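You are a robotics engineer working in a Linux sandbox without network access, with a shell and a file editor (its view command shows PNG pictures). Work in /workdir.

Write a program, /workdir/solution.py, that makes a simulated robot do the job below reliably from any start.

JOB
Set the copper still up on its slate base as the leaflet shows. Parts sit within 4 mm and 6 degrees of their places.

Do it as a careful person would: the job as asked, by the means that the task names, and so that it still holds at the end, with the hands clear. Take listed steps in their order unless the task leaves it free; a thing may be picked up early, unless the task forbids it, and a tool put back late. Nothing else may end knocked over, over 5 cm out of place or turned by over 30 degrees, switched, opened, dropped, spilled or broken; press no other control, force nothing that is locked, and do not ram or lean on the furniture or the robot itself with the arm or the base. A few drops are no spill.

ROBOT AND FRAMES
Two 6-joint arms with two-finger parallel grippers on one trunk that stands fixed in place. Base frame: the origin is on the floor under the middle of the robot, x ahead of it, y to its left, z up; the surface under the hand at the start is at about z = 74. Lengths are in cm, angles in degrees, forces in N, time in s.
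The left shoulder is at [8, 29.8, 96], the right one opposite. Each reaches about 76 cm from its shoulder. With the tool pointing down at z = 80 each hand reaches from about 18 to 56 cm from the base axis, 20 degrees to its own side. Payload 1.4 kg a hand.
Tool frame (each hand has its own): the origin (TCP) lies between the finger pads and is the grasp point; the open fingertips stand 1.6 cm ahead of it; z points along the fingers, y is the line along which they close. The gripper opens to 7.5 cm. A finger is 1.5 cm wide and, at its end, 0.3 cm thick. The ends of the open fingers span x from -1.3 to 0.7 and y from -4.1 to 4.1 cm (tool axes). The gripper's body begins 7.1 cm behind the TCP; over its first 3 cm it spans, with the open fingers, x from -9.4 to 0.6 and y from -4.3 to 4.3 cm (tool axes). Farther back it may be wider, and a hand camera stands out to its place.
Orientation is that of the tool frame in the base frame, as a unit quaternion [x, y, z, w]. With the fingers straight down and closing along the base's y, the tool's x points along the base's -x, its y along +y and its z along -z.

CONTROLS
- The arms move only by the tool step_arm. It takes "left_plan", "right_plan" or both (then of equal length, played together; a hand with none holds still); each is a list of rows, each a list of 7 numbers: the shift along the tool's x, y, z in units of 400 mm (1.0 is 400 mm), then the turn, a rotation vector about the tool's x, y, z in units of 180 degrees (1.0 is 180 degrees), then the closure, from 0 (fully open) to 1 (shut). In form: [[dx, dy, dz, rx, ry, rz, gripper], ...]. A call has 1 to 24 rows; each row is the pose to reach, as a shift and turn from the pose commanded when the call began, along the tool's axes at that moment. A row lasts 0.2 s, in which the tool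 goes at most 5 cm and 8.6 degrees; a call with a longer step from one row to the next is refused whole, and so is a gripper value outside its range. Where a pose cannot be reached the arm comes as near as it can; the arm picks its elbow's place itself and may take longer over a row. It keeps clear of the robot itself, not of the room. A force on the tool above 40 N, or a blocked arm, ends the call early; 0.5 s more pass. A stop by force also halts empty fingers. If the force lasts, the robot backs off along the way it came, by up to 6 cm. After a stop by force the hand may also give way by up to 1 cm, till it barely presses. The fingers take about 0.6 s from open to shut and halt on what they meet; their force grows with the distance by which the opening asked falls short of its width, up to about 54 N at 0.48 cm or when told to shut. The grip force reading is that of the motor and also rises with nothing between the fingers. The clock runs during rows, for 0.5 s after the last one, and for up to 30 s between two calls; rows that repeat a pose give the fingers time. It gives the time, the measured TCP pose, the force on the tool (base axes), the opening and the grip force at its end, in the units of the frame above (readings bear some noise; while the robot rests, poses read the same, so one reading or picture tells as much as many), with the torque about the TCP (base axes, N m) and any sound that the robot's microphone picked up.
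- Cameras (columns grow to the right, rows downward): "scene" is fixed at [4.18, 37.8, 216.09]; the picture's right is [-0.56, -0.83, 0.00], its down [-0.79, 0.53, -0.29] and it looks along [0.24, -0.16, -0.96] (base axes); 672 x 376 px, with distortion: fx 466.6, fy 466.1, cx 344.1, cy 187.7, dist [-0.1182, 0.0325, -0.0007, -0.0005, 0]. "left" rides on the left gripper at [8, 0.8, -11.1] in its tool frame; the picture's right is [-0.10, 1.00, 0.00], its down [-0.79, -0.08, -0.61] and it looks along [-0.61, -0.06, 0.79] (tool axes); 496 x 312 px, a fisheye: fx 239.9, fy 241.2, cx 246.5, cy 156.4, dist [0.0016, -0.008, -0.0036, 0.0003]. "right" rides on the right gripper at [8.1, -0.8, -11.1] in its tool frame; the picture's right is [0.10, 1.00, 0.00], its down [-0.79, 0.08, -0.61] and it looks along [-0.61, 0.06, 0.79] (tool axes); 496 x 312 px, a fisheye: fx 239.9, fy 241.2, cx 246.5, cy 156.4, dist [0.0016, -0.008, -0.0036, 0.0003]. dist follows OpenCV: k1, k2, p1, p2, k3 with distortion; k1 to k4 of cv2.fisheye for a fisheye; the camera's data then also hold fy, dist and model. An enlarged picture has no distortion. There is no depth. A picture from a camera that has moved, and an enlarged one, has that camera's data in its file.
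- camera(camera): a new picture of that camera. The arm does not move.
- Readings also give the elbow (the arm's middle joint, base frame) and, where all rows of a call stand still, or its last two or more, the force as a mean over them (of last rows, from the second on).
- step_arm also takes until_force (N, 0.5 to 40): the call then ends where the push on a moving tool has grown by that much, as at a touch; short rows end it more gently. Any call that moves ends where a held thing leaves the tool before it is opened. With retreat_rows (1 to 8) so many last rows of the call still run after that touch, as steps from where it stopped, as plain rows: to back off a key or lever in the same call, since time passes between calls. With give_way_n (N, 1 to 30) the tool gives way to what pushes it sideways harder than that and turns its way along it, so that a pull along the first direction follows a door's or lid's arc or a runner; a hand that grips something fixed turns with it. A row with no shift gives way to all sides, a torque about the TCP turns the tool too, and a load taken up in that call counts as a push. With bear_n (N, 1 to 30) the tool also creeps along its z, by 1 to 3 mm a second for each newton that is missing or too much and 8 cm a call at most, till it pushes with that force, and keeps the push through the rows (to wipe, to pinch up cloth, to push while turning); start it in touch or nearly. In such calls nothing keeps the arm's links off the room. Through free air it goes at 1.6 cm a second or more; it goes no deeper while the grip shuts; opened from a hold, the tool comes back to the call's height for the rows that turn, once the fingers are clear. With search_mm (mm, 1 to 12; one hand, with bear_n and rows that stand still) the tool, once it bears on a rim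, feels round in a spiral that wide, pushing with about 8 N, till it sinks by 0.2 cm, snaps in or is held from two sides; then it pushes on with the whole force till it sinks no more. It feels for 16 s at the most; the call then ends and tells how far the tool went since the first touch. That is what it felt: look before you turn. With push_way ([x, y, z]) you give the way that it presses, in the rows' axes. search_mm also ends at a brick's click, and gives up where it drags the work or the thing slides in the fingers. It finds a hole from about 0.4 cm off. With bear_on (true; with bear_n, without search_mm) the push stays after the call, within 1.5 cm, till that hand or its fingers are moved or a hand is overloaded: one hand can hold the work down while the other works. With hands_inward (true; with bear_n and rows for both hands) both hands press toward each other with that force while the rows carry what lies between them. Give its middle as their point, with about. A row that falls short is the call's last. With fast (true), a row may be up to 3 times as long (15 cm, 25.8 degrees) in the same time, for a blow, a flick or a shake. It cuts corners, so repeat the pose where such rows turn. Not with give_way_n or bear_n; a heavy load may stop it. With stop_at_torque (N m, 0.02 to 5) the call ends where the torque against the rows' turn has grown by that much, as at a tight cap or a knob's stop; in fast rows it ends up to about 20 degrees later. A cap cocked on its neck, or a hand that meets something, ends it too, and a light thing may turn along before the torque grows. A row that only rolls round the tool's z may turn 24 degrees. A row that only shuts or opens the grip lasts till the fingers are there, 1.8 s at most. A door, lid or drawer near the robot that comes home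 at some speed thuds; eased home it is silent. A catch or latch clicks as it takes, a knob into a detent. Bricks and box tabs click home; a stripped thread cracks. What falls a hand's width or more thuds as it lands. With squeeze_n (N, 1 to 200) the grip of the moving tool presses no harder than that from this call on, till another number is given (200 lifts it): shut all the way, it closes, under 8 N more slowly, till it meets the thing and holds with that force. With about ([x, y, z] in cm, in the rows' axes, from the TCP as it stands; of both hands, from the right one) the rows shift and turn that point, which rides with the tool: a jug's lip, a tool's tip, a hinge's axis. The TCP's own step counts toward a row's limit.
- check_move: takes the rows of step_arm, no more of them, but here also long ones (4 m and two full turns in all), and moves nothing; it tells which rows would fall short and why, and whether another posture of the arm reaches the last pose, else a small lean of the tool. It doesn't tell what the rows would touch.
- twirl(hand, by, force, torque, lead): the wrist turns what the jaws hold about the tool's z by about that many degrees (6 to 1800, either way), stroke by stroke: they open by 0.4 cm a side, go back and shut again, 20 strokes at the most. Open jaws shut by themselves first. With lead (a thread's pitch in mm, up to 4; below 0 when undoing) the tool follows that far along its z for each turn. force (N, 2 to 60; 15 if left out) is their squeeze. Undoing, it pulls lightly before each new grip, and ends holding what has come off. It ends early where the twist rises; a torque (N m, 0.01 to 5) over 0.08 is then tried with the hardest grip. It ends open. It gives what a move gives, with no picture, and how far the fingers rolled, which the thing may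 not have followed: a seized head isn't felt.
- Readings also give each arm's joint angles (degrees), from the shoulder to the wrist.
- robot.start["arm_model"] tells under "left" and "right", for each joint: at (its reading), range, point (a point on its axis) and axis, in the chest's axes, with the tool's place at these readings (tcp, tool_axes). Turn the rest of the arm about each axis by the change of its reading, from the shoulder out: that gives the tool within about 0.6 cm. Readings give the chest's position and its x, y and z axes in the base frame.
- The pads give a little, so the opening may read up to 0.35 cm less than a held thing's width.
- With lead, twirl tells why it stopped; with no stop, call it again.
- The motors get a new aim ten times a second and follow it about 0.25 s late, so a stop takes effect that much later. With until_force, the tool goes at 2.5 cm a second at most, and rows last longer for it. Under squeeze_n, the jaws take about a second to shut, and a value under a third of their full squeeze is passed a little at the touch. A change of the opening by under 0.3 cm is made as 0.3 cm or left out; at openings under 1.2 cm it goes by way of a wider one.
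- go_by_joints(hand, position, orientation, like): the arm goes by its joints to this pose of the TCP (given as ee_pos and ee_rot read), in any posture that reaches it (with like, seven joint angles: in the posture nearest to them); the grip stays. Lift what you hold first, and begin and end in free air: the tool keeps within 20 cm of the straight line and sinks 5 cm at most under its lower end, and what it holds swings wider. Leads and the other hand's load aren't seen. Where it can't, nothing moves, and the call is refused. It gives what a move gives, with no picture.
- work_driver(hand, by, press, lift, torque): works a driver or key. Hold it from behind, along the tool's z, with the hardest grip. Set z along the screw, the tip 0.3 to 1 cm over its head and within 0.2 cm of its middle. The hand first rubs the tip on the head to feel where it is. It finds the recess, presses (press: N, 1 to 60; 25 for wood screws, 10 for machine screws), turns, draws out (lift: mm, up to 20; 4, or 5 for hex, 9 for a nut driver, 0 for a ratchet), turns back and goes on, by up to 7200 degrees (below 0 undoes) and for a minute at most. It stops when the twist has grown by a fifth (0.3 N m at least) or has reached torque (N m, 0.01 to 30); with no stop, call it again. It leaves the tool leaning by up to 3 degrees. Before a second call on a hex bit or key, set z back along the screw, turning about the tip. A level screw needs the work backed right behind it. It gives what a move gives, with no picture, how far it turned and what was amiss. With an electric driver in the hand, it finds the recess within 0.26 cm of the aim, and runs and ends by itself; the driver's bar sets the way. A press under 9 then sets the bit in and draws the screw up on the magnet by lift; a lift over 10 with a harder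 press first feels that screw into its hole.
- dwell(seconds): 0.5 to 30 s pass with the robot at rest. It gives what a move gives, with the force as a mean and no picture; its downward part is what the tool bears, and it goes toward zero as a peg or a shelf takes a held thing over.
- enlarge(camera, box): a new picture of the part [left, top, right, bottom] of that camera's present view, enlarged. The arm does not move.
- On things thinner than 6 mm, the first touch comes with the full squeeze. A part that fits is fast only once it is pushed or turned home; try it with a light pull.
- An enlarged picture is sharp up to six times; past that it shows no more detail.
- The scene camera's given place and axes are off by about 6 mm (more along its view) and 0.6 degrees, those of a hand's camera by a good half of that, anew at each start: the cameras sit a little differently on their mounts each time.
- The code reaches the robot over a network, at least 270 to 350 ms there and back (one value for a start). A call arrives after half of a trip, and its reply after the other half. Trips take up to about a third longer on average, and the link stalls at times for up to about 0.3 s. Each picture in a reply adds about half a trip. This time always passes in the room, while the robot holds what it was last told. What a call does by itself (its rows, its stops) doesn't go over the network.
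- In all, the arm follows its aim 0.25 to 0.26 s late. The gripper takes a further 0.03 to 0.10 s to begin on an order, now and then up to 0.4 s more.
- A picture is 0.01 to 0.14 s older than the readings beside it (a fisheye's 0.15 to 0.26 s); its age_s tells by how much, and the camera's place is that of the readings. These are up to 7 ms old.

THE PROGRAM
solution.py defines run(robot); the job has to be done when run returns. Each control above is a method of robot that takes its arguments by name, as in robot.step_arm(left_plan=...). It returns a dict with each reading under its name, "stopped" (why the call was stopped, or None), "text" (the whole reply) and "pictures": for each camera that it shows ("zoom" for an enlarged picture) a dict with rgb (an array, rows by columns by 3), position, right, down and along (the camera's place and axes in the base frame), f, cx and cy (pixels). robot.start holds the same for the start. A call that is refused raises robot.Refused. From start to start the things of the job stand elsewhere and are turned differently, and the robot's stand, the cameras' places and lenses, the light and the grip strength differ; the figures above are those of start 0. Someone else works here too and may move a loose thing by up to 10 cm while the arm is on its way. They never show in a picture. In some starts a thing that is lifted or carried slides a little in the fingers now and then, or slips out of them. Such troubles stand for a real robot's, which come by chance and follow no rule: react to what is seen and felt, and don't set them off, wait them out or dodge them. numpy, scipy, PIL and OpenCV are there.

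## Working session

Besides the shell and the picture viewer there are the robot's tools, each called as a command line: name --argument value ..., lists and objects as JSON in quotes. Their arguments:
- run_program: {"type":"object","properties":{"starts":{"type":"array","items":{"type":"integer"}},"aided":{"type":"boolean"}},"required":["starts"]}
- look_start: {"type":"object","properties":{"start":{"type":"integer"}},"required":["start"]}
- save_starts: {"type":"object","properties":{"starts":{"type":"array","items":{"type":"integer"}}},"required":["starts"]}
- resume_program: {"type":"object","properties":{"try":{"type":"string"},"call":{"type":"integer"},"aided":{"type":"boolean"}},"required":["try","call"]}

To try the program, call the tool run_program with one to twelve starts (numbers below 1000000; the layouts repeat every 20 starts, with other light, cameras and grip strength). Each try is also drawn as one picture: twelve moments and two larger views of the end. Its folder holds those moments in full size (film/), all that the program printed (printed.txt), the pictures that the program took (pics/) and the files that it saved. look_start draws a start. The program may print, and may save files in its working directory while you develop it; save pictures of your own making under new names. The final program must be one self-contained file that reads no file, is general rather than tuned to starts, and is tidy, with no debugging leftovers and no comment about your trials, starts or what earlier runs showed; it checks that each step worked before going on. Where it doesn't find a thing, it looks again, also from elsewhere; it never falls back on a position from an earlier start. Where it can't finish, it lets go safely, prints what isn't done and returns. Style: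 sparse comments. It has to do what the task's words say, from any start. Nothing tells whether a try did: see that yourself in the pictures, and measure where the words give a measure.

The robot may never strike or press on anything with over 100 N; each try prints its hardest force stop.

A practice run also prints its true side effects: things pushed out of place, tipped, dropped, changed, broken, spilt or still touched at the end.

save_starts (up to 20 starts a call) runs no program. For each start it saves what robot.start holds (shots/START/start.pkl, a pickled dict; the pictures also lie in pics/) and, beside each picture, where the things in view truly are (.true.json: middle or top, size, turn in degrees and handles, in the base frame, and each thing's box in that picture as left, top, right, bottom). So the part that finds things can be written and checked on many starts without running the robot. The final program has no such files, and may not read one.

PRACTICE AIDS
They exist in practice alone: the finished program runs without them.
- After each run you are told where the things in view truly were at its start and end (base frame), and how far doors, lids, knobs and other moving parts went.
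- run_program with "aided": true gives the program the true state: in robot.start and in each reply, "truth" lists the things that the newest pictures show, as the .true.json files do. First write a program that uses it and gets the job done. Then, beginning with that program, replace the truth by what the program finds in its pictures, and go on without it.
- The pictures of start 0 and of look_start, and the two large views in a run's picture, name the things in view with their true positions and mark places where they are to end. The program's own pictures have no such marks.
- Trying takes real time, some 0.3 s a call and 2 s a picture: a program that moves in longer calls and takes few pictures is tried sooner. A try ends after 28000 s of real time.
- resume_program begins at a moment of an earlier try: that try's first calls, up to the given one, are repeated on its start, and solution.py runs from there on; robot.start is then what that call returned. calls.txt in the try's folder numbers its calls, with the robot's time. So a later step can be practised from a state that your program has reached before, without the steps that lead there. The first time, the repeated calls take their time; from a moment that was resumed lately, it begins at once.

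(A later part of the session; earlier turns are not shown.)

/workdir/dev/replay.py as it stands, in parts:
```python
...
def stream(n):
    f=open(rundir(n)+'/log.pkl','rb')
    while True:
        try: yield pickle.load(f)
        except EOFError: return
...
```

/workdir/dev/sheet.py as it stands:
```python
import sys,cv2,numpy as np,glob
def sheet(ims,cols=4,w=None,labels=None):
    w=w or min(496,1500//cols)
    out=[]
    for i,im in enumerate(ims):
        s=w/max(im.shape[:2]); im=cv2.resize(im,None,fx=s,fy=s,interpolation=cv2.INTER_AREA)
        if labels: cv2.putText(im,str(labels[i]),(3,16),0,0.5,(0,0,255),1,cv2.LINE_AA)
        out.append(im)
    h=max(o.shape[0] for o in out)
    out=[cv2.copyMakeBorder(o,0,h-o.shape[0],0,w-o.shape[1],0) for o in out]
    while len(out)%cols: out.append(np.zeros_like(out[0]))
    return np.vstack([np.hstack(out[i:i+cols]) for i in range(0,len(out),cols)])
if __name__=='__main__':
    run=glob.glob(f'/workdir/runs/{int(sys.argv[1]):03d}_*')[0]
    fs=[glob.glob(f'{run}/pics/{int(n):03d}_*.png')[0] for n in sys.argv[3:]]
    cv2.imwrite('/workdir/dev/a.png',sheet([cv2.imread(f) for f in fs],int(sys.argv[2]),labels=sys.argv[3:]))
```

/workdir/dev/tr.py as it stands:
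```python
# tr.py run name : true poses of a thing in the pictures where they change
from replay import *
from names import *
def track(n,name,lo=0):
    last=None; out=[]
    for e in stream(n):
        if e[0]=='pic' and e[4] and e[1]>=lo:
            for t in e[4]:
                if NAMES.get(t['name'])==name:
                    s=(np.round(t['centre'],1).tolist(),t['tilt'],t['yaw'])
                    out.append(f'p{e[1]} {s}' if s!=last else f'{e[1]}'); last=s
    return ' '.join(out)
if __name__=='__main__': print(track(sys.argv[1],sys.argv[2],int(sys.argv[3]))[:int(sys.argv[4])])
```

```bash
cd /workdir/src; cat d_parts.py; cat ../dev/rec.py ../dev/e9.py ../dev/e10.py
```

```text
from c_match import *  # dev


# ---------------------------------------------------------------- the kit
# Each part's origin is the middle of its foot.

def slab():
    return Hull(np.vstack([box((a - 13, 13 - a), (b - 6, 6 - b), (.15 + c, 1.8 - c)).corners for a, b, c in .13 * (1 - np.eye(3))]))


def ring(r, x):
    return Lathe(r, 1.8, 2.48, 1.8, 2.48, 2.35, 2.4, 2.5, r + .15, 2.5, r, 2.35, at=(x, 0, 0))


def tripod(h):
    return Shape(Lathe(2.72, 0, 2.96, 0, 2.96, .8, 2.59, .8, 2.59, .08),
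                 Lathe(2.34, h - .9, 2.96, h - .9, 2.96, h, 2.49, h, 2.34, h - .15),
                 *[box((2.62, 2.92), (-.42, .42), (.8, h - .9), yaw) for yaw in (30, 150, 270)])


def knob(foot, z):
    return Lathe(0, foot, .25, foot, .25, z - 1.2, .54, z - 1.2, .65, z - 1.07, .65, z - .1, .54, z, 0, z)


def helix():
    t = np.linspace(0, 5, 91)
    r = 2.05 * np.minimum(1, np.minimum(t, 5 - t) / 0.34)
    return Tube(np.column_stack([r * np.cos(2 * np.pi * t), r * np.sin(2 * np.pi * t), 1.93 + 1.03 * t]), 0.29)


def hole(r, x):
    return Lathe(r, 1.9, r + .1, 1.9, r + .1, 1.91, r, 2, at=(x, 0, 0))


def board():
    """The leaflet in strips, so that its slope counts as an obstacle, and the dark panel printed on it."""
    lean = shift([0, -9.65, 0]) @ turn(0, rad(-28))
    strips = [box((-21, 21), (0, .02), z) for z in ((.2, 9.5), (9.5, 18.3), (18.3, 30))] + [box((4.5, 19.3), (-.02, 0), (1.35, 8.1))]
    return Shape(*[Hull(apply(lean, s.corners)) for s in strips])


NECK = np.array([[-5.8, 0, 5.68], [-2.5, 0, 6.29], [2.85, 0, 5.53], [5.9, 0, 3.93], [6.5, 0, 2.9], [6.5, 0, 1.5]])

SHAPES = {
    "base": Shape(slab(), ring(1.88, -6.5), ring(1.68, 6.5)),
    "leaflet": board(),
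    "rest": Shape(box((-8.49, 8.49), (-2.2, 2.2), (0, 1.38)), box((-7.89, -5.11), (-1.39, 1.39), (1.38, 4.7))),
    "block": Shape(box((-9.5, 9.5), (-2.8, 2.8), (0, 2)), hole(.56, -7), hole(.37, 0), hole(.32, 7.5)),
    "burner": Shape(Lathe(0, 0, 1.65, 0, 1.77, .12, 1.77, 1.96, 1.57, 2.16, .49, 2.53, .49, 3.03, .32, 3.03, .32, 3.5, 0, 3.6)),
    "bottle": Shape(Lathe(0, 0, 1.52, 0, 1.58, .06, 1.58, 3.47, 1.38, 4.07, .84, 4.45, .84, 5.44, .67, 5.44, .54, 5.27,
                          .54, 4.19, 0, 4.19)),
    "funnel": Shape(Lathe(.29, 0, .37, 0, .47, .12, .47, 1.07, .89, 1.07, .89, 1.38, 1.79, 2.45, 1.79, 3.27, 1.68, 3.27,
                          1.68, 2.47, .29, .87)),
    "low tripod": tripod(5.4),
    "tall tripod": tripod(9.8),
    "pot": Shape(Lathe(0, 0, 2.14, 0, 2.18, .69, 3.1, .69, 3.87, 1.42, 4.21, 2.48, 4.21, 2.95, 3.87, 4.06, 2.8, 5.18,
                       2.8, 6.37, 2.84, 6.37, 2.84, 6.57, 2.62, 6.57, 2.62, 5.18, 2.22, 5.18, 2.22, .98, 0, .98)),
    "bucket": Shape(Lathe(0, 0, 2.16, 0, 2.2, .67, 2.78, .67, 2.78, 6.76, 2.83, 6.76, 2.83, 6.98, 2.62, 6.98, 2.62, .84, 0, .84)),
    "steam plate": Shape(Lathe(0, 0, 2.44, 0, 2.44, .25, 0, .25), knob(.25, 2.7)),
    "coil": Shape(Lathe(0, 0, .15, 0, .29, .25, .29, 1.61, 1.19, 1.61, 1.19, 1.78, 0, 1.78), helix(),
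                  Lathe(0, 7, .29, 7, .84, 7.8, .84, 9.8, .71, 9.8, .56, 9.6, .56, 8.6, 0, 8.6)),
    "column": Shape(Lathe(2.22, 0, 2.37, 0, 2.55, .78, 2.79, .78, 2.79, 5.57, 2.83, 5.57, 2.83, 5.79, 2.62, 5.79,
                          2.62, 2.58, 2.22, 2.58)),
    "basket": Shape(Lathe(0, 0, 2.32, 0, 2.44, .19, 2.44, 2.19, 2.33, 2.19, 2.33, 1.88, 0, 1.88), knob(1.89, 4.52)),
    "dome": Shape(Lathe(0, 0, 2.38, 0, 2.6, .8, 2.86, .8, 2.95, 1.64, 2.95, 2.14, 2.61, 3.07, 1.82, 3.87, 1.14, 4.33,
                        .85, 4.63, .85, 5.8, .72, 5.8, .55, 5.54, .55, 4.5, 0, 4.5)),
    "pipe": Shape(Lathe(0, 3.3, .48, 3.3, .48, 4.3, .85, 4.3, .85, 4.8, .74, 4.8, .74, 7.2, .43, 7.2, .29, 7.08, .29, 6, 0, 6,
                        at=(-6.5, 0, 0)), Tube(NECK, 0.58),
                  Lathe(0, 0, .48, 0, .48, 1, .84, 1, .84, 1.5, 0, 1.5, at=(6.5, 0, 0))),
    "thermometer": Shape(Lathe(0, 0, .12, 0, .24, .19, .24, 1.39, 1.48, 1.39, 1.6, 1.5, 1.6, 2.59, 1.43, 2.7, 0, 2.7)),
}

# Mean and spread of log(red / green), log(blue / green) and log(green), taken against the table's.
MATERIALS = {
    "table": (0, 0, -.05, .025, .035, .3),
    "slate": (-.07, .17, -.87, .05, .07, .25),
    "wood": (.18, -.2, -.3, .045, .06, .3),
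    "copper": (.55, -.38, -.85, .2, .15, .5),
    "brass": (.2, -.63, -.45, .07, .17, .35),
    "blue": (-.2, .67, -.87, .15, .22, .4),
    "iron": (-.01, .04, -1.05, .04, .06, .28),
    "steel": (-.04, .13, -.33, .04, .06, .25),
    "sheen": (-.005, .055, -.25, .02, .022, .16),
    "white": (-.035, .125, .12, .035, .045, .22),
    "lavender": (.01, .35, -.85, .07, .15, .3),
}
MADE_OF = {
    "base": "slate iron", "leaflet": "white steel", "rest": "wood", "block": "wood", "burner": "brass", "bottle": "blue",
    "funnel": "steel slate white sheen", "low tripod": "iron slate", "tall tripod": "iron slate", "pot": "copper", "bucket": "copper",
    "steam plate": "copper brass", "coil": "copper brass", "column": "copper", "basket": "lavender steel iron brass",
    "dome": "copper", "pipe": "copper brass", "thermometer": "white steel",
}

# The turns (degrees) to try for things that don't look the same all round.
YAWS = {"base": range(0, 180, 10), "leaflet": range(-125, -54, 7), "rest": range(0, 360, 12), "block": range(0, 180, 12),
        "pipe": range(0, 360, 10), "low tripod": range(0, 120, 12), "tall tripod": range(0, 120, 12), "coil": range(0, 360, 60)}

# Spots that are lighter than those opposite: the base's labels, and the wood across from the block's wide hole.
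MARKS = {"base": [[x + d, y, 1.8] for x in (-6.5, 6.5) for d in np.linspace(-2, 2, 21) for y in (-4, -4.4, -4.8)],
         "block": [[6.8 + x, y, 2] for x in (-.2, 0, .2) for y in (-.25, 0, .25)]}

# In the leaflet's order: what a part sits on, where on that, how far it sinks in from the first touch,
# and how far above its seat it is free to move sideways.
STEPS = {
    "burner": ("base", (-6.5, 0, 1.8), 0.7, 0.7),
    "bottle": ("base", (6.5, 0, 1.8), 0.7, 0.7),
    "funnel": ("bottle", (0, 0, 4.37), 1.1, 1.1),
    "low tripod": ("base", (-6.5, 0, 1.8), 0.7, 3.6),
    "tall tripod": ("base", (6.5, 0, 1.8), 0.7, 7.8),
    "pot": ("low tripod", (0, 0, 4.7), 0.7, 0.7),
    "bucket": ("tall tripod", (0, 0, 9.1), 0.7, 0.7),
    "steam plate": ("pot", (0, 0, 5.18), 1.4, 1.4),
    "coil": ("bucket", (0, 0, -0.85), 1.7, 7.9),
    "column": ("pot", (0, 0, 5.8), 0.8, 2.1),
    "basket": ("column", (0, 0, 2.58), 3.2, 3.2),
    "dome": ("column", (0, 0, 5.0), 0.8, 1.3),
    "pipe": ("dome", (0, 0, 4.8), 1.0, 1.0),
    "thermometer": ("pipe", (-6.5, 0, 5.8), 1.4, 1.4),
}

STEMS = {"funnel": 1.07, "coil": 1.61, "thermometer": 1.39}

# Heights at which a part can be pinched, each with its width there and a reluctance.
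GRIPS = {
    "burner": [(2.1, 3.55, 0)],
    "bottle": [(2.9, 3.2, 0), (5.5, 1.7, 1)],
    "funnel": [(3.0, 3.6, 0)],
    "low tripod": [(5.1, 5.9, 0)],
    "tall tripod": [(9.5, 5.9, 0)],
    "pot": [(6.3, 5.7, 0)],
    "bucket": [(6.0, 5.6, 0)],
    "steam plate": [(2.3, 1.3, 0)],
    "coil": [(9.1, 1.7, 0)],
    "column": [(4.8, 5.6, 0)],
    "basket": [(4.2, 1.3, 0)],
    "dome": [(5.7, 1.7, 0), (2.1, 5.9, 2)],
    "pipe": [(6.3, 1.5, 1)],
    "thermometer": [(2.35, 3.2, 0), (2.8, 3.2, 1)],
}

# Heights and widths at which a fallen part can be pinched to shift it or turn it over.
HOLDS = {
    "burner": [(1.0, 3.55)],
    "bottle": [(0.6, 3.2), (2.6, 3.2), (5.1, 1.7)],
    "funnel": [(0.4, 0.95), (1.2, 1.8), (2.9, 3.6)],
    "low tripod": [(0.4, 5.9), (5.0, 5.9)],
    "tall tripod": [(0.4, 5.9), (9.4, 5.9)],
    "pot": [(0.05, 4.3), (6.1, 5.7)],
    "bucket": [(1.1, 5.6), (3.6, 5.6), (6.3, 5.6)],
    "steam plate": [(0.1, 4.9), (2.1, 1.3)],
    "coil": [(2.9, 4.7), (6.0, 4.7), (9.0, 1.7)],
    "column": [(1.2, 5.6), (3.2, 5.6), (5.2, 5.6)],
    "basket": [(1.1, 4.9), (3.9, 1.3)],
    "dome": [(1.6, 5.9), (5.4, 1.7)],
    "pipe": [(0.45, 0.95), (1.25, 1.7)],
    "thermometer": [(2.1, 3.2)],
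}


# ---------------------------------------------------------------- the hand, in the tool's axes

OPEN = 7.5
PAD = np.array([-0.15, 0.0, 0.8])
FINGER_EDGE = np.array([[.63, 1.5, -3], [.6, .76, -1.15], [.61, .26, 1.56], [.53, 0, 1.6], [-.53, 0, 1.52], [-1.71, 0, .21], [-3.45, 0, -2.5]])
FINGERTIPS = Shape(*[Tube((FINGER_EDGE + [0, OPEN / 2, 0]) * [1, side, 1], 0.0) for side in (1, -1)])


@lru_cache(maxsize=None)
def hand(width, grow=0.0):
    """Two hulls for each finger, then the body and the motor."""
    def blade(way, *rows):
        return Hull([[x + grow * np.sign(x), way * (width / 2 + y), z + grow]
                     for z, back, thick in rows for x in (back, .62) for y in (-grow, thick + grow)])
    kink = (-1.15, -2.6, .76)
    fingers = [blade(way, kink, *rows) for way in (1, -1)
               for rows in ([(1.58, -.53, .27), (.21, -1.71, .52)], [(-4.5, -4.8, 2.1), (-6.4, -4.8, 2.3)])]
    half = max(width / 2 + 2.4, 4.4)
    return Shape(*fingers, box((-9.4, .8), (-half, half), (-10, -6)), box((-7.4, -1.4), (-3, 3), (-19, -10)))


@lru_cache(maxsize=None)
def hand_hulls(side, width):
    lens = apply(shift([8.75, 0.8 * side, -12.05]) @ turn(1, rad(-37.6)), box(*[(-1.15, 1.15)] * 3).corners)
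    return [*hand(width).solids, Hull([*lens, [-1, .5, -12], [-1, -.5, -12], [-1, 0, -13]])]


@lru_cache(maxsize=None)
def hand_points(side, width):
    hulls = hand_hulls(side, width)
    return np.vstack([thinned(np.vstack([s.skin(1.5) for s in hulls[:4]]), 0.5), thinned(np.vstack([s.skin(2.5) for s in hulls[4:]]), 1)])
from ops import *  # dev
import pickle,time,traceback
if 'HOOK' not in globals():
    HOOK=[]
    def note(*a): [h(*a) for h in HOOK]
class Rec:
    """logs all that passes"""
    def __init__(s,robot):
        s.r=robot; s.start=robot.start; s.Refused=robot.Refused; s.f=open('log.pkl','wb'); s.txt=open('log.txt','w'); s.n=0; s.np=0; s.t=0; s.truth=robot.start.get('truth'); HOOK[:]=[s.note]; s.line=''
        s.put('start',{k:v for k,v in robot.start.items()}); record_ops(s.put)
    def put(s,*a): pickle.dump(a,s.f); s.f.flush()
    def say(s,x): s.txt.write(x+'\n'); s.txt.flush()
    def step_arm(s,**k):
        r=s.r.step_arm(**k); s.n+=1; s.t=r.get('t',0); s.put('step',s.n,k,{a:b for a,b in r.items() if a not in('pictures','text','truth')})
        if r['stopped']: s.say(f"  STOP call {s.n}: {r['stopped']} | {r['text'][:80]!r}")
        if 'sound' in r.get('text','').lower() or 'heard' in r.get('text','').lower(): s.say('  SOUND '+' '.join(l for l in r['text'].split('\n') if 'sound' in l.lower() or 'heard' in l.lower())[:100])
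        return r
    def enlarge(s,**k):
        r=s.r.enlarge(**k); s.n+=1; s.np+=1; z=dict(r['pictures']['zoom']); s.truth=r.get('truth')
        z['rgb']=cv2.imencode('.jpg',z['rgb'][...,::-1],[1,97,cv2.IMWRITE_JPEG_SAMPLING_FACTOR,cv2.IMWRITE_JPEG_SAMPLING_FACTOR_444])[1]; s.put('pic',s.np,k,z,s.truth); return r
    def note(s,k,*a):
        f=lambda v:' '.join(f'{x:.2f}' for x in np.ravel(v))
        if k=='see': s.line+=f' {a[0][:6]}:{a[2]*100:.0f}'+(f'({a[1]*100:.0f})' if a[1]!=a[2] else '')
        elif k=='looked':
            b,arm=a; s.put('state',s.np,dict(arm=arm.name,q=arm.q,e=arm.e,width=arm.width,cam=arm.camera(),tool=arm.tool(),tools={x.name:(x.tool(),x.width) for x in b.arms},things={n:t.world for n,t in b.things.items() if t.known},line=s.line))
            s.say(f'   p{s.np} c{s.n}{s.line}'); s.line=''
        elif k=='pick': s.say(f'PICK {a[0]} {a[1]} tilt {angle(a[2][:3,2],-UP):.0f} t={s.t:.0f} c{s.n} cpu {time.process_time():.0f}')
        elif k=='place': s.say(f'PLACE {a[0]} {a[1]} on {a[2].support and a[2].support.name} t={s.t:.0f} c{s.n}')
        elif k=='trouble': s.say(f'TROUBLE {a[0]} t={s.t:.0f} c{s.n}')
        elif k=='approach': s.say('     appr '+f(a[0][3:]))
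        else: s.say('     '+k+' '+' '.join(x if isinstance(x,str) else str(int(x)) if isinstance(x,(bool,np.bool_)) else f(x) for x in a))
from rec import *  # dev
job=run
def run(robot):
    R=Rec(robot)
    try: job(R)
    except Exception: R.say(traceback.format_exc()); print('CRASH',traceback.format_exc()[-300:])
    print(round(R.t),round(time.process_time()))
from rec import *  # dev
job=run
CHANCE=dict.fromkeys(STEPS,0.25)|{'pipe':0.45,'thermometer':0.35}
def run(robot):
    R=Rec(robot)
    rng=np.random.default_rng(int(abs(robot.start['left_ee_pos'][0])*1000)+int(abs(robot.start['right_ee_pos'][1])*100))
    todo={n for n in STEPS if rng.random()<CHANCE[n]}; R.say('TODO '+' '.join(todo))
    follow=getattr(Arm.follow,'orig',Arm.follow)
    def f(s,path,settle=False):
        if not (settle and s.load and s.load.name in todo): return follow(s,path,settle)
        todo.discard(s.load.name); path=[s.aimed,*path]
        Q=np.vstack([s.rows_to(a,b,0.7) for a,b in zip(path,path[1:])]); k=max(min(int(rng.integers(4,9)),len(Q)-4),1); Q=Q[:k+3]
        s.trust,s.onlooking=0,False
        s.closure=np.where(np.arange(len(Q))<k,1.0,max(1-(s.span+2.5)/OPEN,0))
        try: s.play(Q)
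        finally: s.closure=1.0
        raise Stopped('induced')
    f.orig=follow; Arm.follow=f
    try: job(R)
    except Exception: R.say(traceback.format_exc()); print('CRASH',traceback.format_exc()[-300:])
    print(round(R.t),round(time.process_time()))
```

```bash
cd /workdir/dev; cat bl2.py jt.py mv.py sum.sh; ls ../runs/021_start86 ../runs/021_start86/film; grep -n "c37[0-9]\|c38[0-9]\|c36[0-9]" ../runs/021_start86/log.txt | head -40
```

```text
from at import *
from scipy.spatial import cKDTree
n,side,c=sys.argv[1],sys.argv[2],int(sys.argv[3]); last=None
for e in stream(n):
    if e[0]=='state': st=e[2]; last=e[2] if e[2]['arm']==side else last
    if e[0]=='step' and e[1]==c:
        r=e[3]; b=Builder(type('R',(),dict(start=next(stream(n))[1]))); arm=b.arms[side=='right']; arm.read(r); arm.e=last['e']; o=b.other(arm); o.read(r)
        print('tool',arm.tool()[:3,3].round(1),'z',arm.tool()[:3,2].round(2),'x',arm.tool()[:3,0].round(2),'other',o.tool()[:3,3].round(0)); print(forearm(arm,arm.q).round(0).tolist())
        H=apply(arm.tool(),hand_points(arm.side,7.5)); print('hand box',H.min(0).round(0),H.max(0).round(0))
        for m,T in st['things'].items():
            t=cKDTree(apply(T,SHAPES[m].skin)); a,f=t.query(H)[0],t.query(forearm(arm,arm.q))[0]
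            if a.min()<4 or f.min()<10: print(m,T[:3,3].round(1),'hand',a.min().round(1),hand_points(arm.side,7.5)[a.argmin()].round(1),'fore',f.round(1))
# jt.py run c0 c1 : commanded and measured joints at the end of each call
from at import *
def ends(n):
    cmd={}; r=next(stream(n))[1]
    rd=lambda r,s:pose(Rotation.from_quat(r[s+'_ee_rot']).as_matrix(),r[s+'_ee_pos'])
    for s in SIDE: cmd[s]=rd(r,s)
    for e in stream(n):
        if e[0]=='step':
            s='left' if 'left_plan' in e[2] else 'right'; rows=np.array(e[2][s+'_plan']); r=e[3]
            P=cmd[s]@nudge(np.eye(4),np.c_[rows[:,3:6]*np.pi,rows[:,:3]*40]); cmd[s]=rd(r,s) if r['stopped'] else P[-1]
            yield e[1],s,np.degrees(ik(SIDE[s],P)[0]),np.degrees(ik(SIDE[s],rd(r,s))[0]),r
if __name__=='__main__':
    np.set_printoptions(linewidth=200,suppress=True)
    for c,s,Q,q,r in ends(sys.argv[1]):
        if int(sys.argv[2])<=c<=int(sys.argv[3]): print(c,s[0],len(Q),Q[-1].round(1),(q-Q[-1]).round(2),np.round(r[s+'_contact_force']))
# mv.py cols width run:pic[:thing][:raw] ... : like sv.py, over several runs
import sys,subprocess,cv2
from sheet import sheet
cols,W=int(sys.argv[1]),sys.argv[2]; runs={}
for a in sys.argv[3:]: runs.setdefault(a.split(':')[0],[]).append(a.split(':',1)[1])
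ims={}
for n,v in runs.items():
    subprocess.run(['python3','sv.py',n,str(len(v)),W,*v],check=True); im=cv2.imread('a.png'); w=im.shape[1]//len(v)
    for k,x in enumerate(v): ims[n+':'+x]=im[:,k*w:k*w+w].copy(); cv2.putText(ims[n+':'+x],n,(4,36),0,.5,(0,0,255),1)
cv2.imwrite('a.png',sheet([ims[a] for a in sys.argv[3:]],cols))
#!/bin/bash
# sum.sh run.start : short digest of a log
for n in "$@"; do d=/workdir/runs/$(printf %03d ${n%.*})_start${n#*.}; echo "== $n"
python3 - $d <<'P'
import sys,re
out=[]; low=0
for l in open(sys.argv[1]+'/log.txt'):
    w=l.split()
    if not w: continue
    if w[0]=='PICK':
        m=re.match(r'PICK (.*) (left|right) tilt (\d+) t=(\d+) c(\d+)',l); out.append(f"{'' if out else 't='+m[4]+' '}{m[1][:5]}{m[2][0].upper()}{m[3]}")
    elif w[0]=='PLACE' and 'on None' in l or w[0]=='PLACE' and re.search('on (rest|block)',l): out.append('>st')
    elif w[0]=='TROUBLE': out.append('\n  !'+re.sub(r'the |is not where it was|stopped in row|; the commanded pose is now the measured one| t=\d+','',l[8:].strip())[:60])
    elif w[0] in('SOUND','relock','dropped','blocker','Traceback'): out.append('['+' '.join(w)[:60]+']')
    elif w[0]=='placed':
        a,b,c=map(float,w[-3:])
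        if a<3 and (a>.25 or abs(b)>.2 or c>3) and out[-1]!=f'({a},{b},{c})': out.append(f'({a},{b},{c})')
    elif w[0]=='hover': low=0
    elif w[0]=='lower':
        low+=1
        if float(w[2])>.5 or float(w[3])>float(w[1])+.65: out.append('miss')
print(' '.join(out))
P
done
../runs/021_start86:
calls.txt
film
film.png
log.pkl
log.txt
pics
printed.txt
solution.py

../runs/021_start86/film:
00_0s.png
01_53s.png
02_110s.png
03_194s.png
04_320s.png
05_503s.png
06_694s.png
07_913s.png
08_1133s.png
09_1393s.png
10_1716s.png
11_2107s.png
342:   p143 c361 pot:68 basket:73 column:78
344:   p144 c363 pot:67 basket:68 column:74
346:   p145 c365 pot:69 basket:70 column:77
348:   p146 c367 pot:68 basket:75 column:76
350:   p147 c371 pot:72 basket:60 column:84
353:PICK pot right tilt 60 t=842 c371 cpu 116
354:   p148 c376 pot:72 dome:74 column:71
355:   p149 c378 pot:74 dome:82 column:74
356:   p150 c380 pot:75 dome:78 column:74
358:   p151 c382 pot:73 dome:74 column:73
360:   p152 c384 pot:71 dome:75 column:72
362:   p153 c386 pot:72 dome:76 column:72
```

```bash
cd /workdir/dev; cat fake.py dry.sh; sed -n 1,200p ../src/c_match.py
```

```text
# kinematic stand-in for the robot: no pictures
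from names import *
import pickle
class Fake:
    Refused=ValueError
    def __init__(s,k):
        s.start=pickle.load(open(f'/workdir/shots/{k}/start.pkl','rb')); s.r={k:v for k,v in s.start.items() if k!='pictures'}; s.t=0; s.n=0; s.np=0
        s.T={h:pose(Rotation.from_quat(s.r[h+'_ee_rot']).as_matrix(),s.r[h+'_ee_pos']) for h in SIDE}
        s.mount={h:inv(s.T[h])@camera_pose(s.start['pictures'][h]) for h in SIDE}
        import json,glob
        tr={}
        for f in glob.glob(f'/workdir/shots/{k}/pics/*.true.json'):
            j=json.load(open(f)); j=j if isinstance(j,list) else j['things']
            for t in j: tr[t['name']]=t
        s.start['truth']=list(tr.values())
    def step_arm(s,**k):
        for h in SIDE:
            if h+'_plan' not in k: continue
            rows=np.array(k[h+'_plan']); assert 1<=len(rows)<=24
            P=nudge(np.eye(4),np.hstack([rows[:,3:6]*np.pi,rows[:,:3]*40])); d=gap(np.concatenate([[np.eye(4)],P[:-1]]),P)
            assert norm(d[:,3:],axis=1).max()<5 and norm(d[:,:3],axis=1).max()<rad(8.6),d
            q,sl=ik(SIDE[h],s.T[h]@P); assert (sl>0).all() and (q>Q_LO-.01).all() and (q<Q_HI+.01).all(),(np.degrees(q),sl)
            s.T[h]=s.T[h]@P[-1]; s.r[h+'_ee_pos']=s.T[h][:3,3]; s.r[h+'_ee_rot']=Rotation.from_matrix(s.T[h][:3,:3]).as_quat(); s.r[h+'_width']=7.5*(1-rows[-1,6]); s.t+=.2*len(rows)+.8; s.n+=1
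        return dict(s.r,stopped=None)
    def enlarge(s,camera,box):
        C=s.T[camera]@s.mount[camera]; s.np+=1
        return dict(pictures=dict(zoom=dict(rgb=np.zeros((496,496,3),'u1'),position=C[:3,3],right=C[:3,0],down=C[:3,1],along=C[:3,2],f=400,cx=248,cy=248)),truth=s.start['truth'])
cd /workdir/dev; (timeout 560 python3 fk8.py 0 1 2 3 4 5 6 7 8 9 > /tmp/o1 2>&1 &) ; timeout 560 python3 fk8.py 10 11 12 13 14 15 16 17 18 19 > /tmp/o2 2>&1; while pgrep -f fk8.py >/dev/null; do sleep 1; done; cat /tmp/o1 /tmp/o2 | grep -v "is set up" | sed -E 's/burne. bottl. funne.//; s/low t. tall . pot. bucke. steam.//; s/colum. baske. dome.//; s/\{.*\}//; s/ +[0-9]+s [0-9]+ [0-9]+ [0-9]+ slack [-0-9.]+ +//'| cut -c1-200
from b_solids import *  # dev


# ---------------------------------------------------------------- matching shapes to pictures
# Poses here are in the camera's axes; blockers are (shape, pose) pairs that may stand in front.

OPPONENT = np.array([[0.33, 0.6, 0.3], [0.33, -0.6, 0.3], [0.33, 0.0, -0.6]], np.float32)


def sample(image, at):
    at = np.asarray(at, np.float32)
    return cv2.remap(image, at.reshape(len(at), -1, 2), None, cv2.INTER_LINEAR).reshape(at.shape[:-1] + image.shape[2:])


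def doubled(n):
    return np.column_stack([n[:, 0] ** 2 - n[:, 1] ** 2, 2 * n[:, 0] * n[:, 1]])


class Match:
    """A fitted pose, with how much of the outline the picture bears out and the normal equations there."""

    def __init__(self, T, score=0.0, count=0, H=None, b=None):
        self.T, self.score, self.count, self.H, self.b = T, score, count, H, b


class Picture:
    def __init__(self, shot):
        self.rgb = shot["rgb"].astype(np.float32)
        self.f, self.centre = shot["f"], np.array([shot["cx"], shot["cy"]])
        self.size = np.array(self.rgb.shape[1::-1])
        self.levels = {}

    def edges(self, level):
        """The squared gradient with its angle doubled, and the value that counts as a faint edge."""
        if level not in self.levels:
            tone = self.rgb @ OPPONENT
            for _ in range(level):
                tone = cv2.pyrDown(tone)
            tone = cv2.GaussianBlur(tone, (0, 0), 0.6 if level else 0.9)
            gx, gy = (cv2.Scharr(tone, cv2.CV_32F, *d, scale=1 / 32) for d in ((1, 0), (0, 1)))
            field = np.dstack([(gx * gx - gy * gy).sum(2), 2 * (gx * gy).sum(2)])
            self.levels[level] = field, np.clip(8 * np.median(norm(field[::3, ::3], axis=2)), 2 + 2 * level, 12)
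        return self.levels[level]

    def project(self, X):
        return X[..., :2] / np.maximum(X[..., 2:], 0.1) * self.f + self.centre

    def shows(self, X, blockers, border=3):
        u = self.project(X)
        ok = ((u > border) & (u < self.size - 1 - border)).all(1) & (X[:, 2] > 1)
        for shape, T in blockers:
            back = inv(T)
            ok[ok] = ~shape.hides(apply(back, X[ok]), back[:3, 3])
        return ok

    def scale(self, shape, T):
        return self.f / max(apply(T, shape.middle)[2], 5)

    def contour(self, shape, T, blockers, step):
        """The visible outline: pixels, their normals, and how a twist moves them along these."""
        rows = shape.outline(inv(T)[:3, 3], step / self.scale(shape, T))
        X, t = apply(T, rows[:, :3]), rows[:, 3:6] @ T[:3, :3].T
        ok = self.shows(X + 0.03 * rows[:, 6:] @ T[:3, :3].T, blockers)
        X, t = X[ok], t[ok]
        n = unit(t[:, :2] * X[:, 2:] - X[:, :2] * t[:, 2:])[:, ::-1] * [1, -1]
        g = np.column_stack([n, -(n * X[:, :2]).sum(1) / X[:, 2]]) * self.f / X[:, 2:]
        return self.project(X), n, np.hstack([np.cross(X - T[:3, 3], g), g])

    def crossings(self, u, n, reach, level):
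        """Offsets and strengths of the clearest edges along each normal."""
        field, faint = self.edges(level)
        s = np.arange(-int(reach / 2 ** level) - 2, int(reach / 2 ** level) + 3)
        at = u[:, None] / 2 ** level + s[:, None] * n[:, None]
        along = 1.5 * n[:, None, ::-1] * [1, -1]
        m = sum(sample(field, at + k * along) for k in (-1, 0, 1)) / 3
        m = np.sqrt(np.maximum((m * doubled(n)[:, None]).sum(2), 0))
        a, b, c = m[:, :-2], m[:, 1:-1], m[:, 2:]
        strength = ((b >= a) & (b > c)) * b * b / (b * b + faint)
        offset = (s[1:-1] + np.clip(0.5 * (a - c) / (a - 2 * b + c - 1e-6), -1, 1)) * 2 ** level
        best = np.argsort(-strength, 1)[:, :6]
        return np.take_along_axis(offset, best, 1), np.take_along_axis(strength, best, 1)

    def slide(self, u, n, spread_px, level, count):
        """The shifts at which an outline lies best on the picture's edges."""
        field, faint = self.edges(level)
        u, reach = u / 2 ** level, int(min(3 * spread_px, self.size[0]) / 2 ** level) + 2
        low = np.floor(u.min(0)).astype(int)
        w, h = np.ceil(u.max(0)).astype(int) - low + 1
        template = np.zeros((h, w, 2), np.float32)
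        np.add.at(template, tuple((np.round(u).astype(int) - low).T[::-1]), doubled(n) / len(u))
        crop = cv2.warpAffine(field, np.column_stack([np.eye(2), reach - low]), (int(w + 2 * reach), int(h + 2 * reach)))
        crop = cv2.GaussianBlur(crop / (norm(crop, axis=2, keepdims=True) + 3 * faint).astype(np.float32), (0, 0), 0.8)
        d = np.mgrid[-reach:reach + 1, -reach:reach + 1][::-1].transpose(1, 2, 0) * 2 ** level
        score = cv2.matchTemplate(crop, template, cv2.TM_CCORR) - 0.008 * ((d / spread_px) ** 2).sum(2)
        peaks = (score >= cv2.dilate(score, np.ones((5, 5)))) & (score >= score.max() - 0.25 * abs(score.max()))
        return d[peaks][np.argsort(-score[peaks])[:count]]

    def polish(self, shape, T, guess, stiffness, blockers, step, widths, level, starts):
        """Draws the outline onto the edges within ever narrower widths, from several starting twists."""
        u, n, J = self.contour(shape, T, blockers, step)
        if len(u) < 12:
            return Match(T)
        offset, strength = self.crossings(u, n, 2.5 * widths[0] + np.abs(J @ starts.T).max(), level)
        off, x = gap(guess, T), starts.copy()
        worth = min(1, 40 / len(u))
        for width in widths:
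            r = offset - (x @ J.T)[..., None]
            k = strength * np.exp(-0.5 * (r / width) ** 2)
            total = k.sum(2)
            w = total / (total + 0.15) * worth / width ** 2
            H = np.einsum("hn,ni,nj->hij", w, J, J, optimize=True)
            b = (w * (k * offset).sum(2) / (total + 1e-9)) @ J
            x = np.linalg.solve(H + stiffness, (b - stiffness @ off)[..., None])[..., 0]
        r = offset - (x @ J.T)[..., None]
        score = (strength * np.exp(-0.5 * (r / (1.3 * width)) ** 2)).max(2).mean(1)
        best = np.argmax(score - 0.004 * (((x + off) @ stiffness) * (x + off)).sum(1))
        return Match(nudge(T, x[best]), score[best], len(u) * step, H[best], b[best] - H[best] @ x[best])

    def fit(self, shape, guess, cov, blockers=(), tries=2):
        scale = self.scale(shape, guess)
        size = scale * shape.radius
        step = np.clip(min(size, 250) / 22, 2.5, 8)
        u, n, J = self.contour(shape, guess, blockers, step)
        if len(u) < 12:
            return Match(guess)
        stiffness = np.linalg.inv(cov + 1e-8 * np.eye(6))
        doubt = np.sqrt(np.percentile(((J @ cov) * J).sum(1), 90))
        level = int(np.clip(np.log2(max(min(size / 22, doubt), 1)), 0, 3))
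        middle = apply(guess, shape.middle)
        shifts = self.slide(u, n, doubt, level, tries) if doubt > 2 else [(0, 0)]
        ray = np.r_[0, 0, 0, unit(middle)]
        depths = np.linspace(-1, 1, 5)[:, None] * ray * min(1.5 * np.sqrt(ray @ cov @ ray), 0.1 * norm(middle))
        fine = np.hypot(0.6, 0.012 * scale)
        coarse = max(np.clip(doubt, 0, size / 25), 1.3 * fine)
        found = []
        for du, dv in shifts:
            m = Match(nudge(guess, [0, 0, 0, du / scale, dv / scale, 0]))
            for widths, lev, starts in ((np.geomspace(coarse, max(coarse / 2.5, fine), 7), max(level - 1, 0), depths),
                                        (np.geomspace(max(coarse / 2.5, 1.5 * fine), fine, 6), 0, np.zeros((1, 6)))):
                m = self.polish(shape, m.T, guess, stiffness, blockers, step, widths, lev, starts)
            found.append(m)
        return max(found, key=lambda m: m.score - 0.004 * gap(guess, m.T) @ stiffness @ gap(guess, m.T))
```

```bash
cd /workdir/dev; python3 jt.py 21.86 370 395; python3 bl2.py 21.86 right 383; rm -f a.png; python3 mv.py 3 420 21.86:148:raw 21.86:150:raw 21.86:153:raw; sed -n 353,375p ../runs/021_start86/log.txt
```

```text
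370 l 15 [-32.1  19.2 114.4  26.2  29.4  55.2] [-0.   -0.13  0.27 -0.02  0.09 -0.04] [-1.  1. -0.]
372 l 18 [45.1 -3.4 91.6 69.6 -0.8 -1.4] [-0.32  0.56  0.39 -0.06  0.56  0.53] [ 1. -1. -1.]
373 r 2 [-42.8  -3.7  90.6  68.8   0.6  -2.9] [ 0.18  0.96 -0.13 -0.82  0.14  0.23] [ 1. -1.  0.]
374 r 19 [16.7 23.1 99.9  7.9 14.7  6.6] [-0.68 -0.15 -0.63  0.6  -0.13 -0.53] [3. 1. 2.]
375 r 19 [ 46.8  36.6 104.6 -22.9  21.9  11.4] [-0.49 -0.1  -0.06  0.2   0.24 -0.06] [-3. -2.  1.]
377 r 8 [ 47.   37.5 104.4 -23.3  22.   11.2] [-0.47  0.61 -0.07  0.23  0.34 -0.12] [ 0.  0. -0.]
379 r 15 [ 47.1  43.3 105.4 -30.3  21.9  11.1] [-0.06 -3.51 -1.72  1.01 -0.35 -2.14] [-3. -1. 12.]
381 r 8 [ 46.8  43.9 105.7 -30.6  21.9  11.5] [ 0.64 -3.4  -1.94 -2.95  0.62 -2.72] [-4.  1. 13.]
383 r 8 [ 46.4  44.1 106.  -30.4  21.8  11.8] [ 0.93 -3.56 -2.23 -3.63  0.87 -2.73] [-4.  1. 13.]
385 r 8 [ 46.2  44.4 106.4 -30.2  21.6  12. ] [ 1.12 -3.62 -2.63 -4.02  0.98 -2.84] [-4.  2. 13.]
387 r 2 [ 46.2  44.4 106.4 -30.2  21.6  12. ] [ 1.03 -3.6  -2.69 -3.92  1.11 -2.71] [-3.  2. 14.]
388 r 2 [ 46.2  44.4 106.4 -30.2  21.6  12. ] [ 1.   -3.65 -2.63 -3.98  0.98 -2.51] [-4.  1. 14.]
389 r 2 [ 46.2  44.4 106.4 -30.2  21.6  12. ] [ 0.98 -3.64 -2.67 -3.9   0.92 -2.43] [-4.  1. 13.]
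390 r 13 [ 46.9  37.6 103.6 -27.1  22.6  11.7] [-0.6   1.51  0.59 -0.78 -0.23 -0.68] [-3. -2. -2.]
391 r 13 [ 46.7  35.9 102.6 -26.7  22.   10.5] [-0.47  0.64  0.27 -0.39  0.47 -0.22] [ 0. -1.  1.]
392 l 2 [45.1 -3.4 91.6 69.6 -0.8 -1.4] [-0.01  0.42 -0.04  0.04  0.38  0.3 ] [ 1. -0.  0.]
393 r 2 [ 46.7  35.9 102.6 -26.7  22.   10.5] [-0.41  0.59  0.2  -0.19  0.29 -0.21] [-1. -1.  0.]
394 r 17 [-2.7 15.1 96.6 25.9  9.9  3.7] [ 0.05  1.8   0.19 -0.48  0.47  0.49] [-2.  1. -3.]
395 r 16 [-43.6  -2.2  91.7  69.6  -0.1  -2. ] [ 0.71  1.62  0.24 -0.46  0.11 -0.08] [-0.  0. -2.]
tool [41.4 16.1 86.6] z [ 0.32  0.88 -0.36] x [-0.1  -0.35 -0.93] other [ 27.  51. 105.]
[[19.0, -16.0, 116.0], [22.0, -13.0, 113.0], [24.0, -10.0, 109.0], [27.0, -7.0, 106.0], [29.0, -5.0, 103.0], [32.0, -2.0, 100.0], [37.0, 3.0, 97.0], [38.0, 5.0, 102.0]]
hand box [32. -1. 81.] [ 46.  19. 100.]
PICK pot right tilt 60 t=842 c371 cpu 116
   p148 c376 pot:72 dome:74 column:71
   p149 c378 pot:74 dome:82 column:74
   p150 c380 pot:75 dome:78 column:74
     appr -0.73 -1.59 -5.03
   p151 c382 pot:73 dome:74 column:73
     appr -0.67 -2.73 -5.89
   p152 c384 pot:71 dome:75 column:72
     appr -0.74 -2.79 -5.99
   p153 c386 pot:72 dome:76 column:72
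     appr -0.86 -2.79 -5.98
     closed 0.00 5.70
TROUBLE the pot is not where it was t=891 c391
   p154 c397 dome:68 column:56 basket:59 rest:21
     sighted pot 0 0.98 0.00 1.00 0 40.82 14.02 77.28
   p154 c397
   p155 c399 basket:46 rest:23
     sighted pot 0 1.11 0.57 1.00 1 40.86 14.04 77.42
   p155 c399
   p156 c401 pot:67 dome:67 basket:55 rest:27
     plan pot 1.17
PICK pot right tilt 60 t=919 c401 cpu 124
   p157 c407 pot:72 basket:65 column:73
```

View /workdir/runs/021_start86/film/07_913s.png

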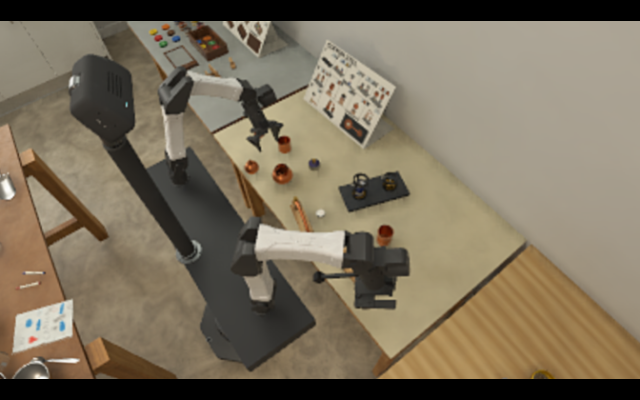

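```bash
cd /workdir/dev; cat at.py; python3 - <<'E'
from at import *
n='21.86'
for e in stream(n):
    if e[0]=='start':
        for t in e[1]['truth']: print(t['name'],t.get('middle'),t.get('turn'),t.get('size'))
    if e[0]=='state' and e[1] in (151,):
        for m,T in e[2]['things'].items(): print(m,T[:3,3].round(1),np.degrees(np.arctan2(T[1,0],T[0,0])).round())
        print(e[2]['cam'][:3,3])
E
```

```text
# rebuilds the belief at logged pictures
from sv import *
from tr import track
class R0: pass
def moments(n,want):
    P,S=views(n,want); r=R0(); r.start=next(stream(n))[1]
    for k in sorted(P):
        if k not in S: continue
        s=S[k]; b=Builder(r); arm=b.arms[s['arm']=='right']; arm.q,arm.e,arm.width=s['q'],s['e'],s['width']
        o=b.other(arm); o.q=ik(o.side,s['tools'][o.name][0])[0]; b.belief.P*=0.015
        for m,T in s['things'].items(): b.things[m].put(T,doubt(.2,.5,.08,.05))
        b.footing=[apply(t.world,t.shape.corners) for t in b.things.values() if t.known]
        tru={NAMES.get(t['name']):t for t in P[k][4] or []}
        yield k,b,arm,getpic(P[k]),tru
if __name__=='__main__':
    n,name=sys.argv[1:3]
    for k,b,arm,pic,tru in moments(n,range(int(sys.argv[3]),int(sys.argv[4]))):
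        th=b.things[name]; th.known=False
        if name not in tru: continue
        c=np.array(tru[name]['centre']); X=apply(inv(arm.camera()),c[None])
        if not pic.shows(X,b.blockers(arm),20)[0]: continue
        col=b.colours(arm,pic); share=col.of(name); out=[]
        for tilt in {0,*stances(name)}:
            pr=col.proposals(name,tilt,b.level,12); near=sum(norm(apply(T,th.shape.middle)-c)<3 for T in pr)
            ss=[s for s in b.sightings(arm,pic,col,th,tilt) if norm(s.middle-c)<3.5]
            if ss:
                s=max(ss,key=lambda s:s.merit); T=arm.camera()@s.match.T
                out.append(f't{tilt}[{near}]: m{s.merit:.2f} s{s.match.score:.2f} on{col.agreement(name,T[None],share)[0,0]:.2f} sp{col.spill(th.shape,s.match.T,share):.2f} sh{s.shown:.1f}')
            else: out.append(f't{tilt}[{near}]')
        print(k,f'd{norm(X):.0f}',' '.join(out))
slate base None None [26.0, 12.0, 2.5]
spirit burner None None [3.6, 3.6, 3.6]
low tripod None None [5.9, 5.9, 5.4]
copper pot None None [8.6, 8.6, 6.6]
steam plate None None [4.9, 4.9, 2.7]
copper column None None [5.7, 5.7, 5.8]
lavender basket None None [4.9, 4.9, 4.5]
copper dome None None [5.9, 5.9, 5.8]
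blue bottle None None [3.2, 3.2, 5.5]
bottle funnel None None [3.7, 3.7, 3.3]
tall tripod None None [5.9, 5.9, 9.8]
cooling bucket None None [5.7, 5.7, 7.0]
cooling coil None None [4.7, 4.7, 9.8]
swan-neck pipe None None [14.7, 1.7, 7.2]
dial thermometer None None [3.2, 3.2, 2.7]
parts block None None [19.0, 5.6, 2.0]
base [ 65.7 -13.8  73.9] 160.0
leaflet [85.8 27.1 74.1] -88.0
rest [35.2 -8.1 74. ] 80.0
block [ 37.8 -35.5  74. ] -91.0
burner [ 71.8 -15.9  75.6] -19.0
bottle [ 59.7 -11.7  75.8] 120.0
funnel [ 59.7 -11.7  80.1] 80.0
low tripod [ 71.8 -16.   75.6] -80.0
tall tripod [ 59.7 -11.7  75.7] 160.0
pot [40.8 14.  74. ] 40.0
bucket [ 54.2 -32.4  74. ] -0.0
steam plate [46.3 41.6 74.1] 0.0
coil [ 43.2 -41.9  74. ] -123.0
column [50.4 26.9 74. ] 0.0
basket [54.9 11.4 74. ] -0.0
dome [33.1 26.  74. ] -0.0
pipe [55.2 54.  75.5] -175.0
thermometer [42.3 -9.7 74. ] 0.0
[37.44  2.88 82.99]
```

View /workdir/dev/a.png

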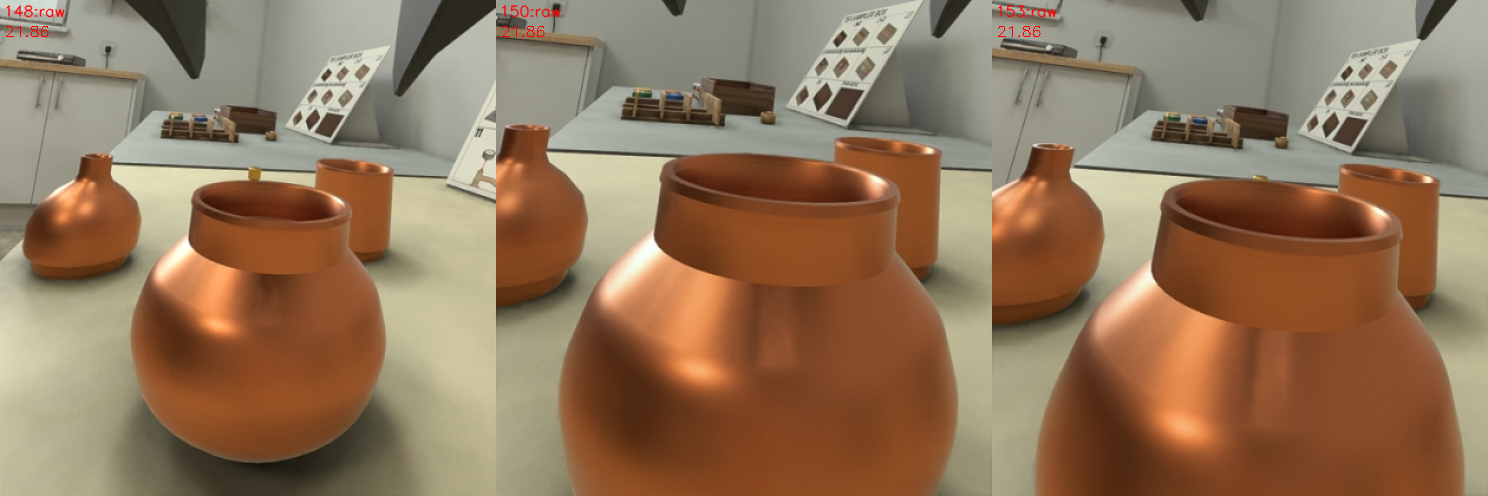

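```bash
cd /workdir/dev; grep -n "sighted pipe\|TROUBLE\|TODO\|flipped\|sighted rest" ../runs/021_start86/log.txt | head -50; grep -n "pipe:" ../runs/021_start86/log.txt | head -20
```

```text
1:TODO pipe funnel
10:     sighted rest 0 0.76 0.00 0.50 0 34.51 -7.26 76.53
25:     sighted pipe 0 1.10 0.00 0.80 0 35.26 -8.23 77.99
47:     sighted pipe 0 0.99 0.00 0.79 1 35.10 -8.22 78.21
77:     sighted pipe 0 1.14 0.00 0.80 0 35.39 -8.08 77.98
81:     sighted pipe 0 1.04 0.00 0.79 1 35.29 -8.08 78.08
88:     sighted pipe 0 0.64 0.00 1.00 0 28.27 8.72 78.00
93:     sighted pipe 20~ 0.66 0.00 1.00 0 37.56 53.57 79.47
98:     sighted pipe 38~ 0.68 0.00 0.87 0 60.86 50.38 81.79
101:     sighted pipe 36~ 0.68 0.00 0.94 1 55.97 52.11 78.47
169:TROUBLE induced t=394 c154
214:TROUBLE the low tripod is not where it was t=498 c205
237:TROUBLE stopped in row 8 (left hand): the held thing left the tool; the commanded pose is now the measured one t=559 c231
365:TROUBLE the pot is not where it was t=891 c391
605:TROUBLE the pipe is not where it was t=1483 c682
615:     sighted pipe 0 1.08 0.00 0.81 0 35.07 -7.69 77.99
618:     sighted pipe 2~ 0.60 0.00 0.91 1 35.26 -7.11 78.49
620:     flipped 
636:TROUBLE induced t=1569 c719
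639:     sighted pipe 94 0.89 0.00 0.94 0 44.75 -3.92 74.61
643:     sighted pipe 96 0.95 0.00 0.97 1 44.74 -3.92 74.76
675:TROUBLE the pipe is not where it was t=1722 c776
690:     sighted pipe 0 0.48 0.00 1.00 0 22.06 28.82 78.02
693:     sighted pipe 36~ 0.55 0.00 0.93 0 48.70 50.21 82.16
704:     sighted pipe 32~ 0.68 0.00 0.87 0 54.94 -62.07 83.53
707:     sighted pipe 26~ 0.55 0.00 0.87 1 51.66 -64.40 81.60
712:     sighted pipe 94~ 0.58 0.00 1.00 0 43.58 14.19 75.09
716:     sighted pipe 94 1.04 0.00 1.00 1 43.74 14.60 75.04
769:TROUBLE the thermometer is not where it was t=1983 c882
215:   p85 c211 pipe:13 steam :81 pot:59 column:60
218:   p86 c213 pipe:4
221:   p87 c215 low tr:73 pipe:7 steam :90
224:   p88 c218 low tr:70 pipe:5
227:   p90 c222 low tr:71 pipe:43
234:   p93 c230 low tr:72 pipe:15
239:   p94 c237 pot:66 column:60 steam :65 pipe:8 basket:59
242:   p95 c239 pipe:10
245:   p96 c241 low tr:70 pipe:3
248:   p97 c244 low tr:70 pipe:3
439:   p188 c482 steam :77 pipe:6
441:   p190 c486 steam :86 pipe:3
444:   p191 c490 steam :60 pipe:9
603:   p267 c681 pipe:13
604:   p268 c682 pipe:13
621:   p275 c703 pipe:62 rest:72 thermo:37
624:   p276 c706 pipe:68 rest:63 thermo:88
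625:   p277 c708 pipe:72 rest:68
626:   p278 c710 pipe:70(62) rest:77 thermo:31
628:   p279 c712 pipe:80 rest:84 thermo:18
```

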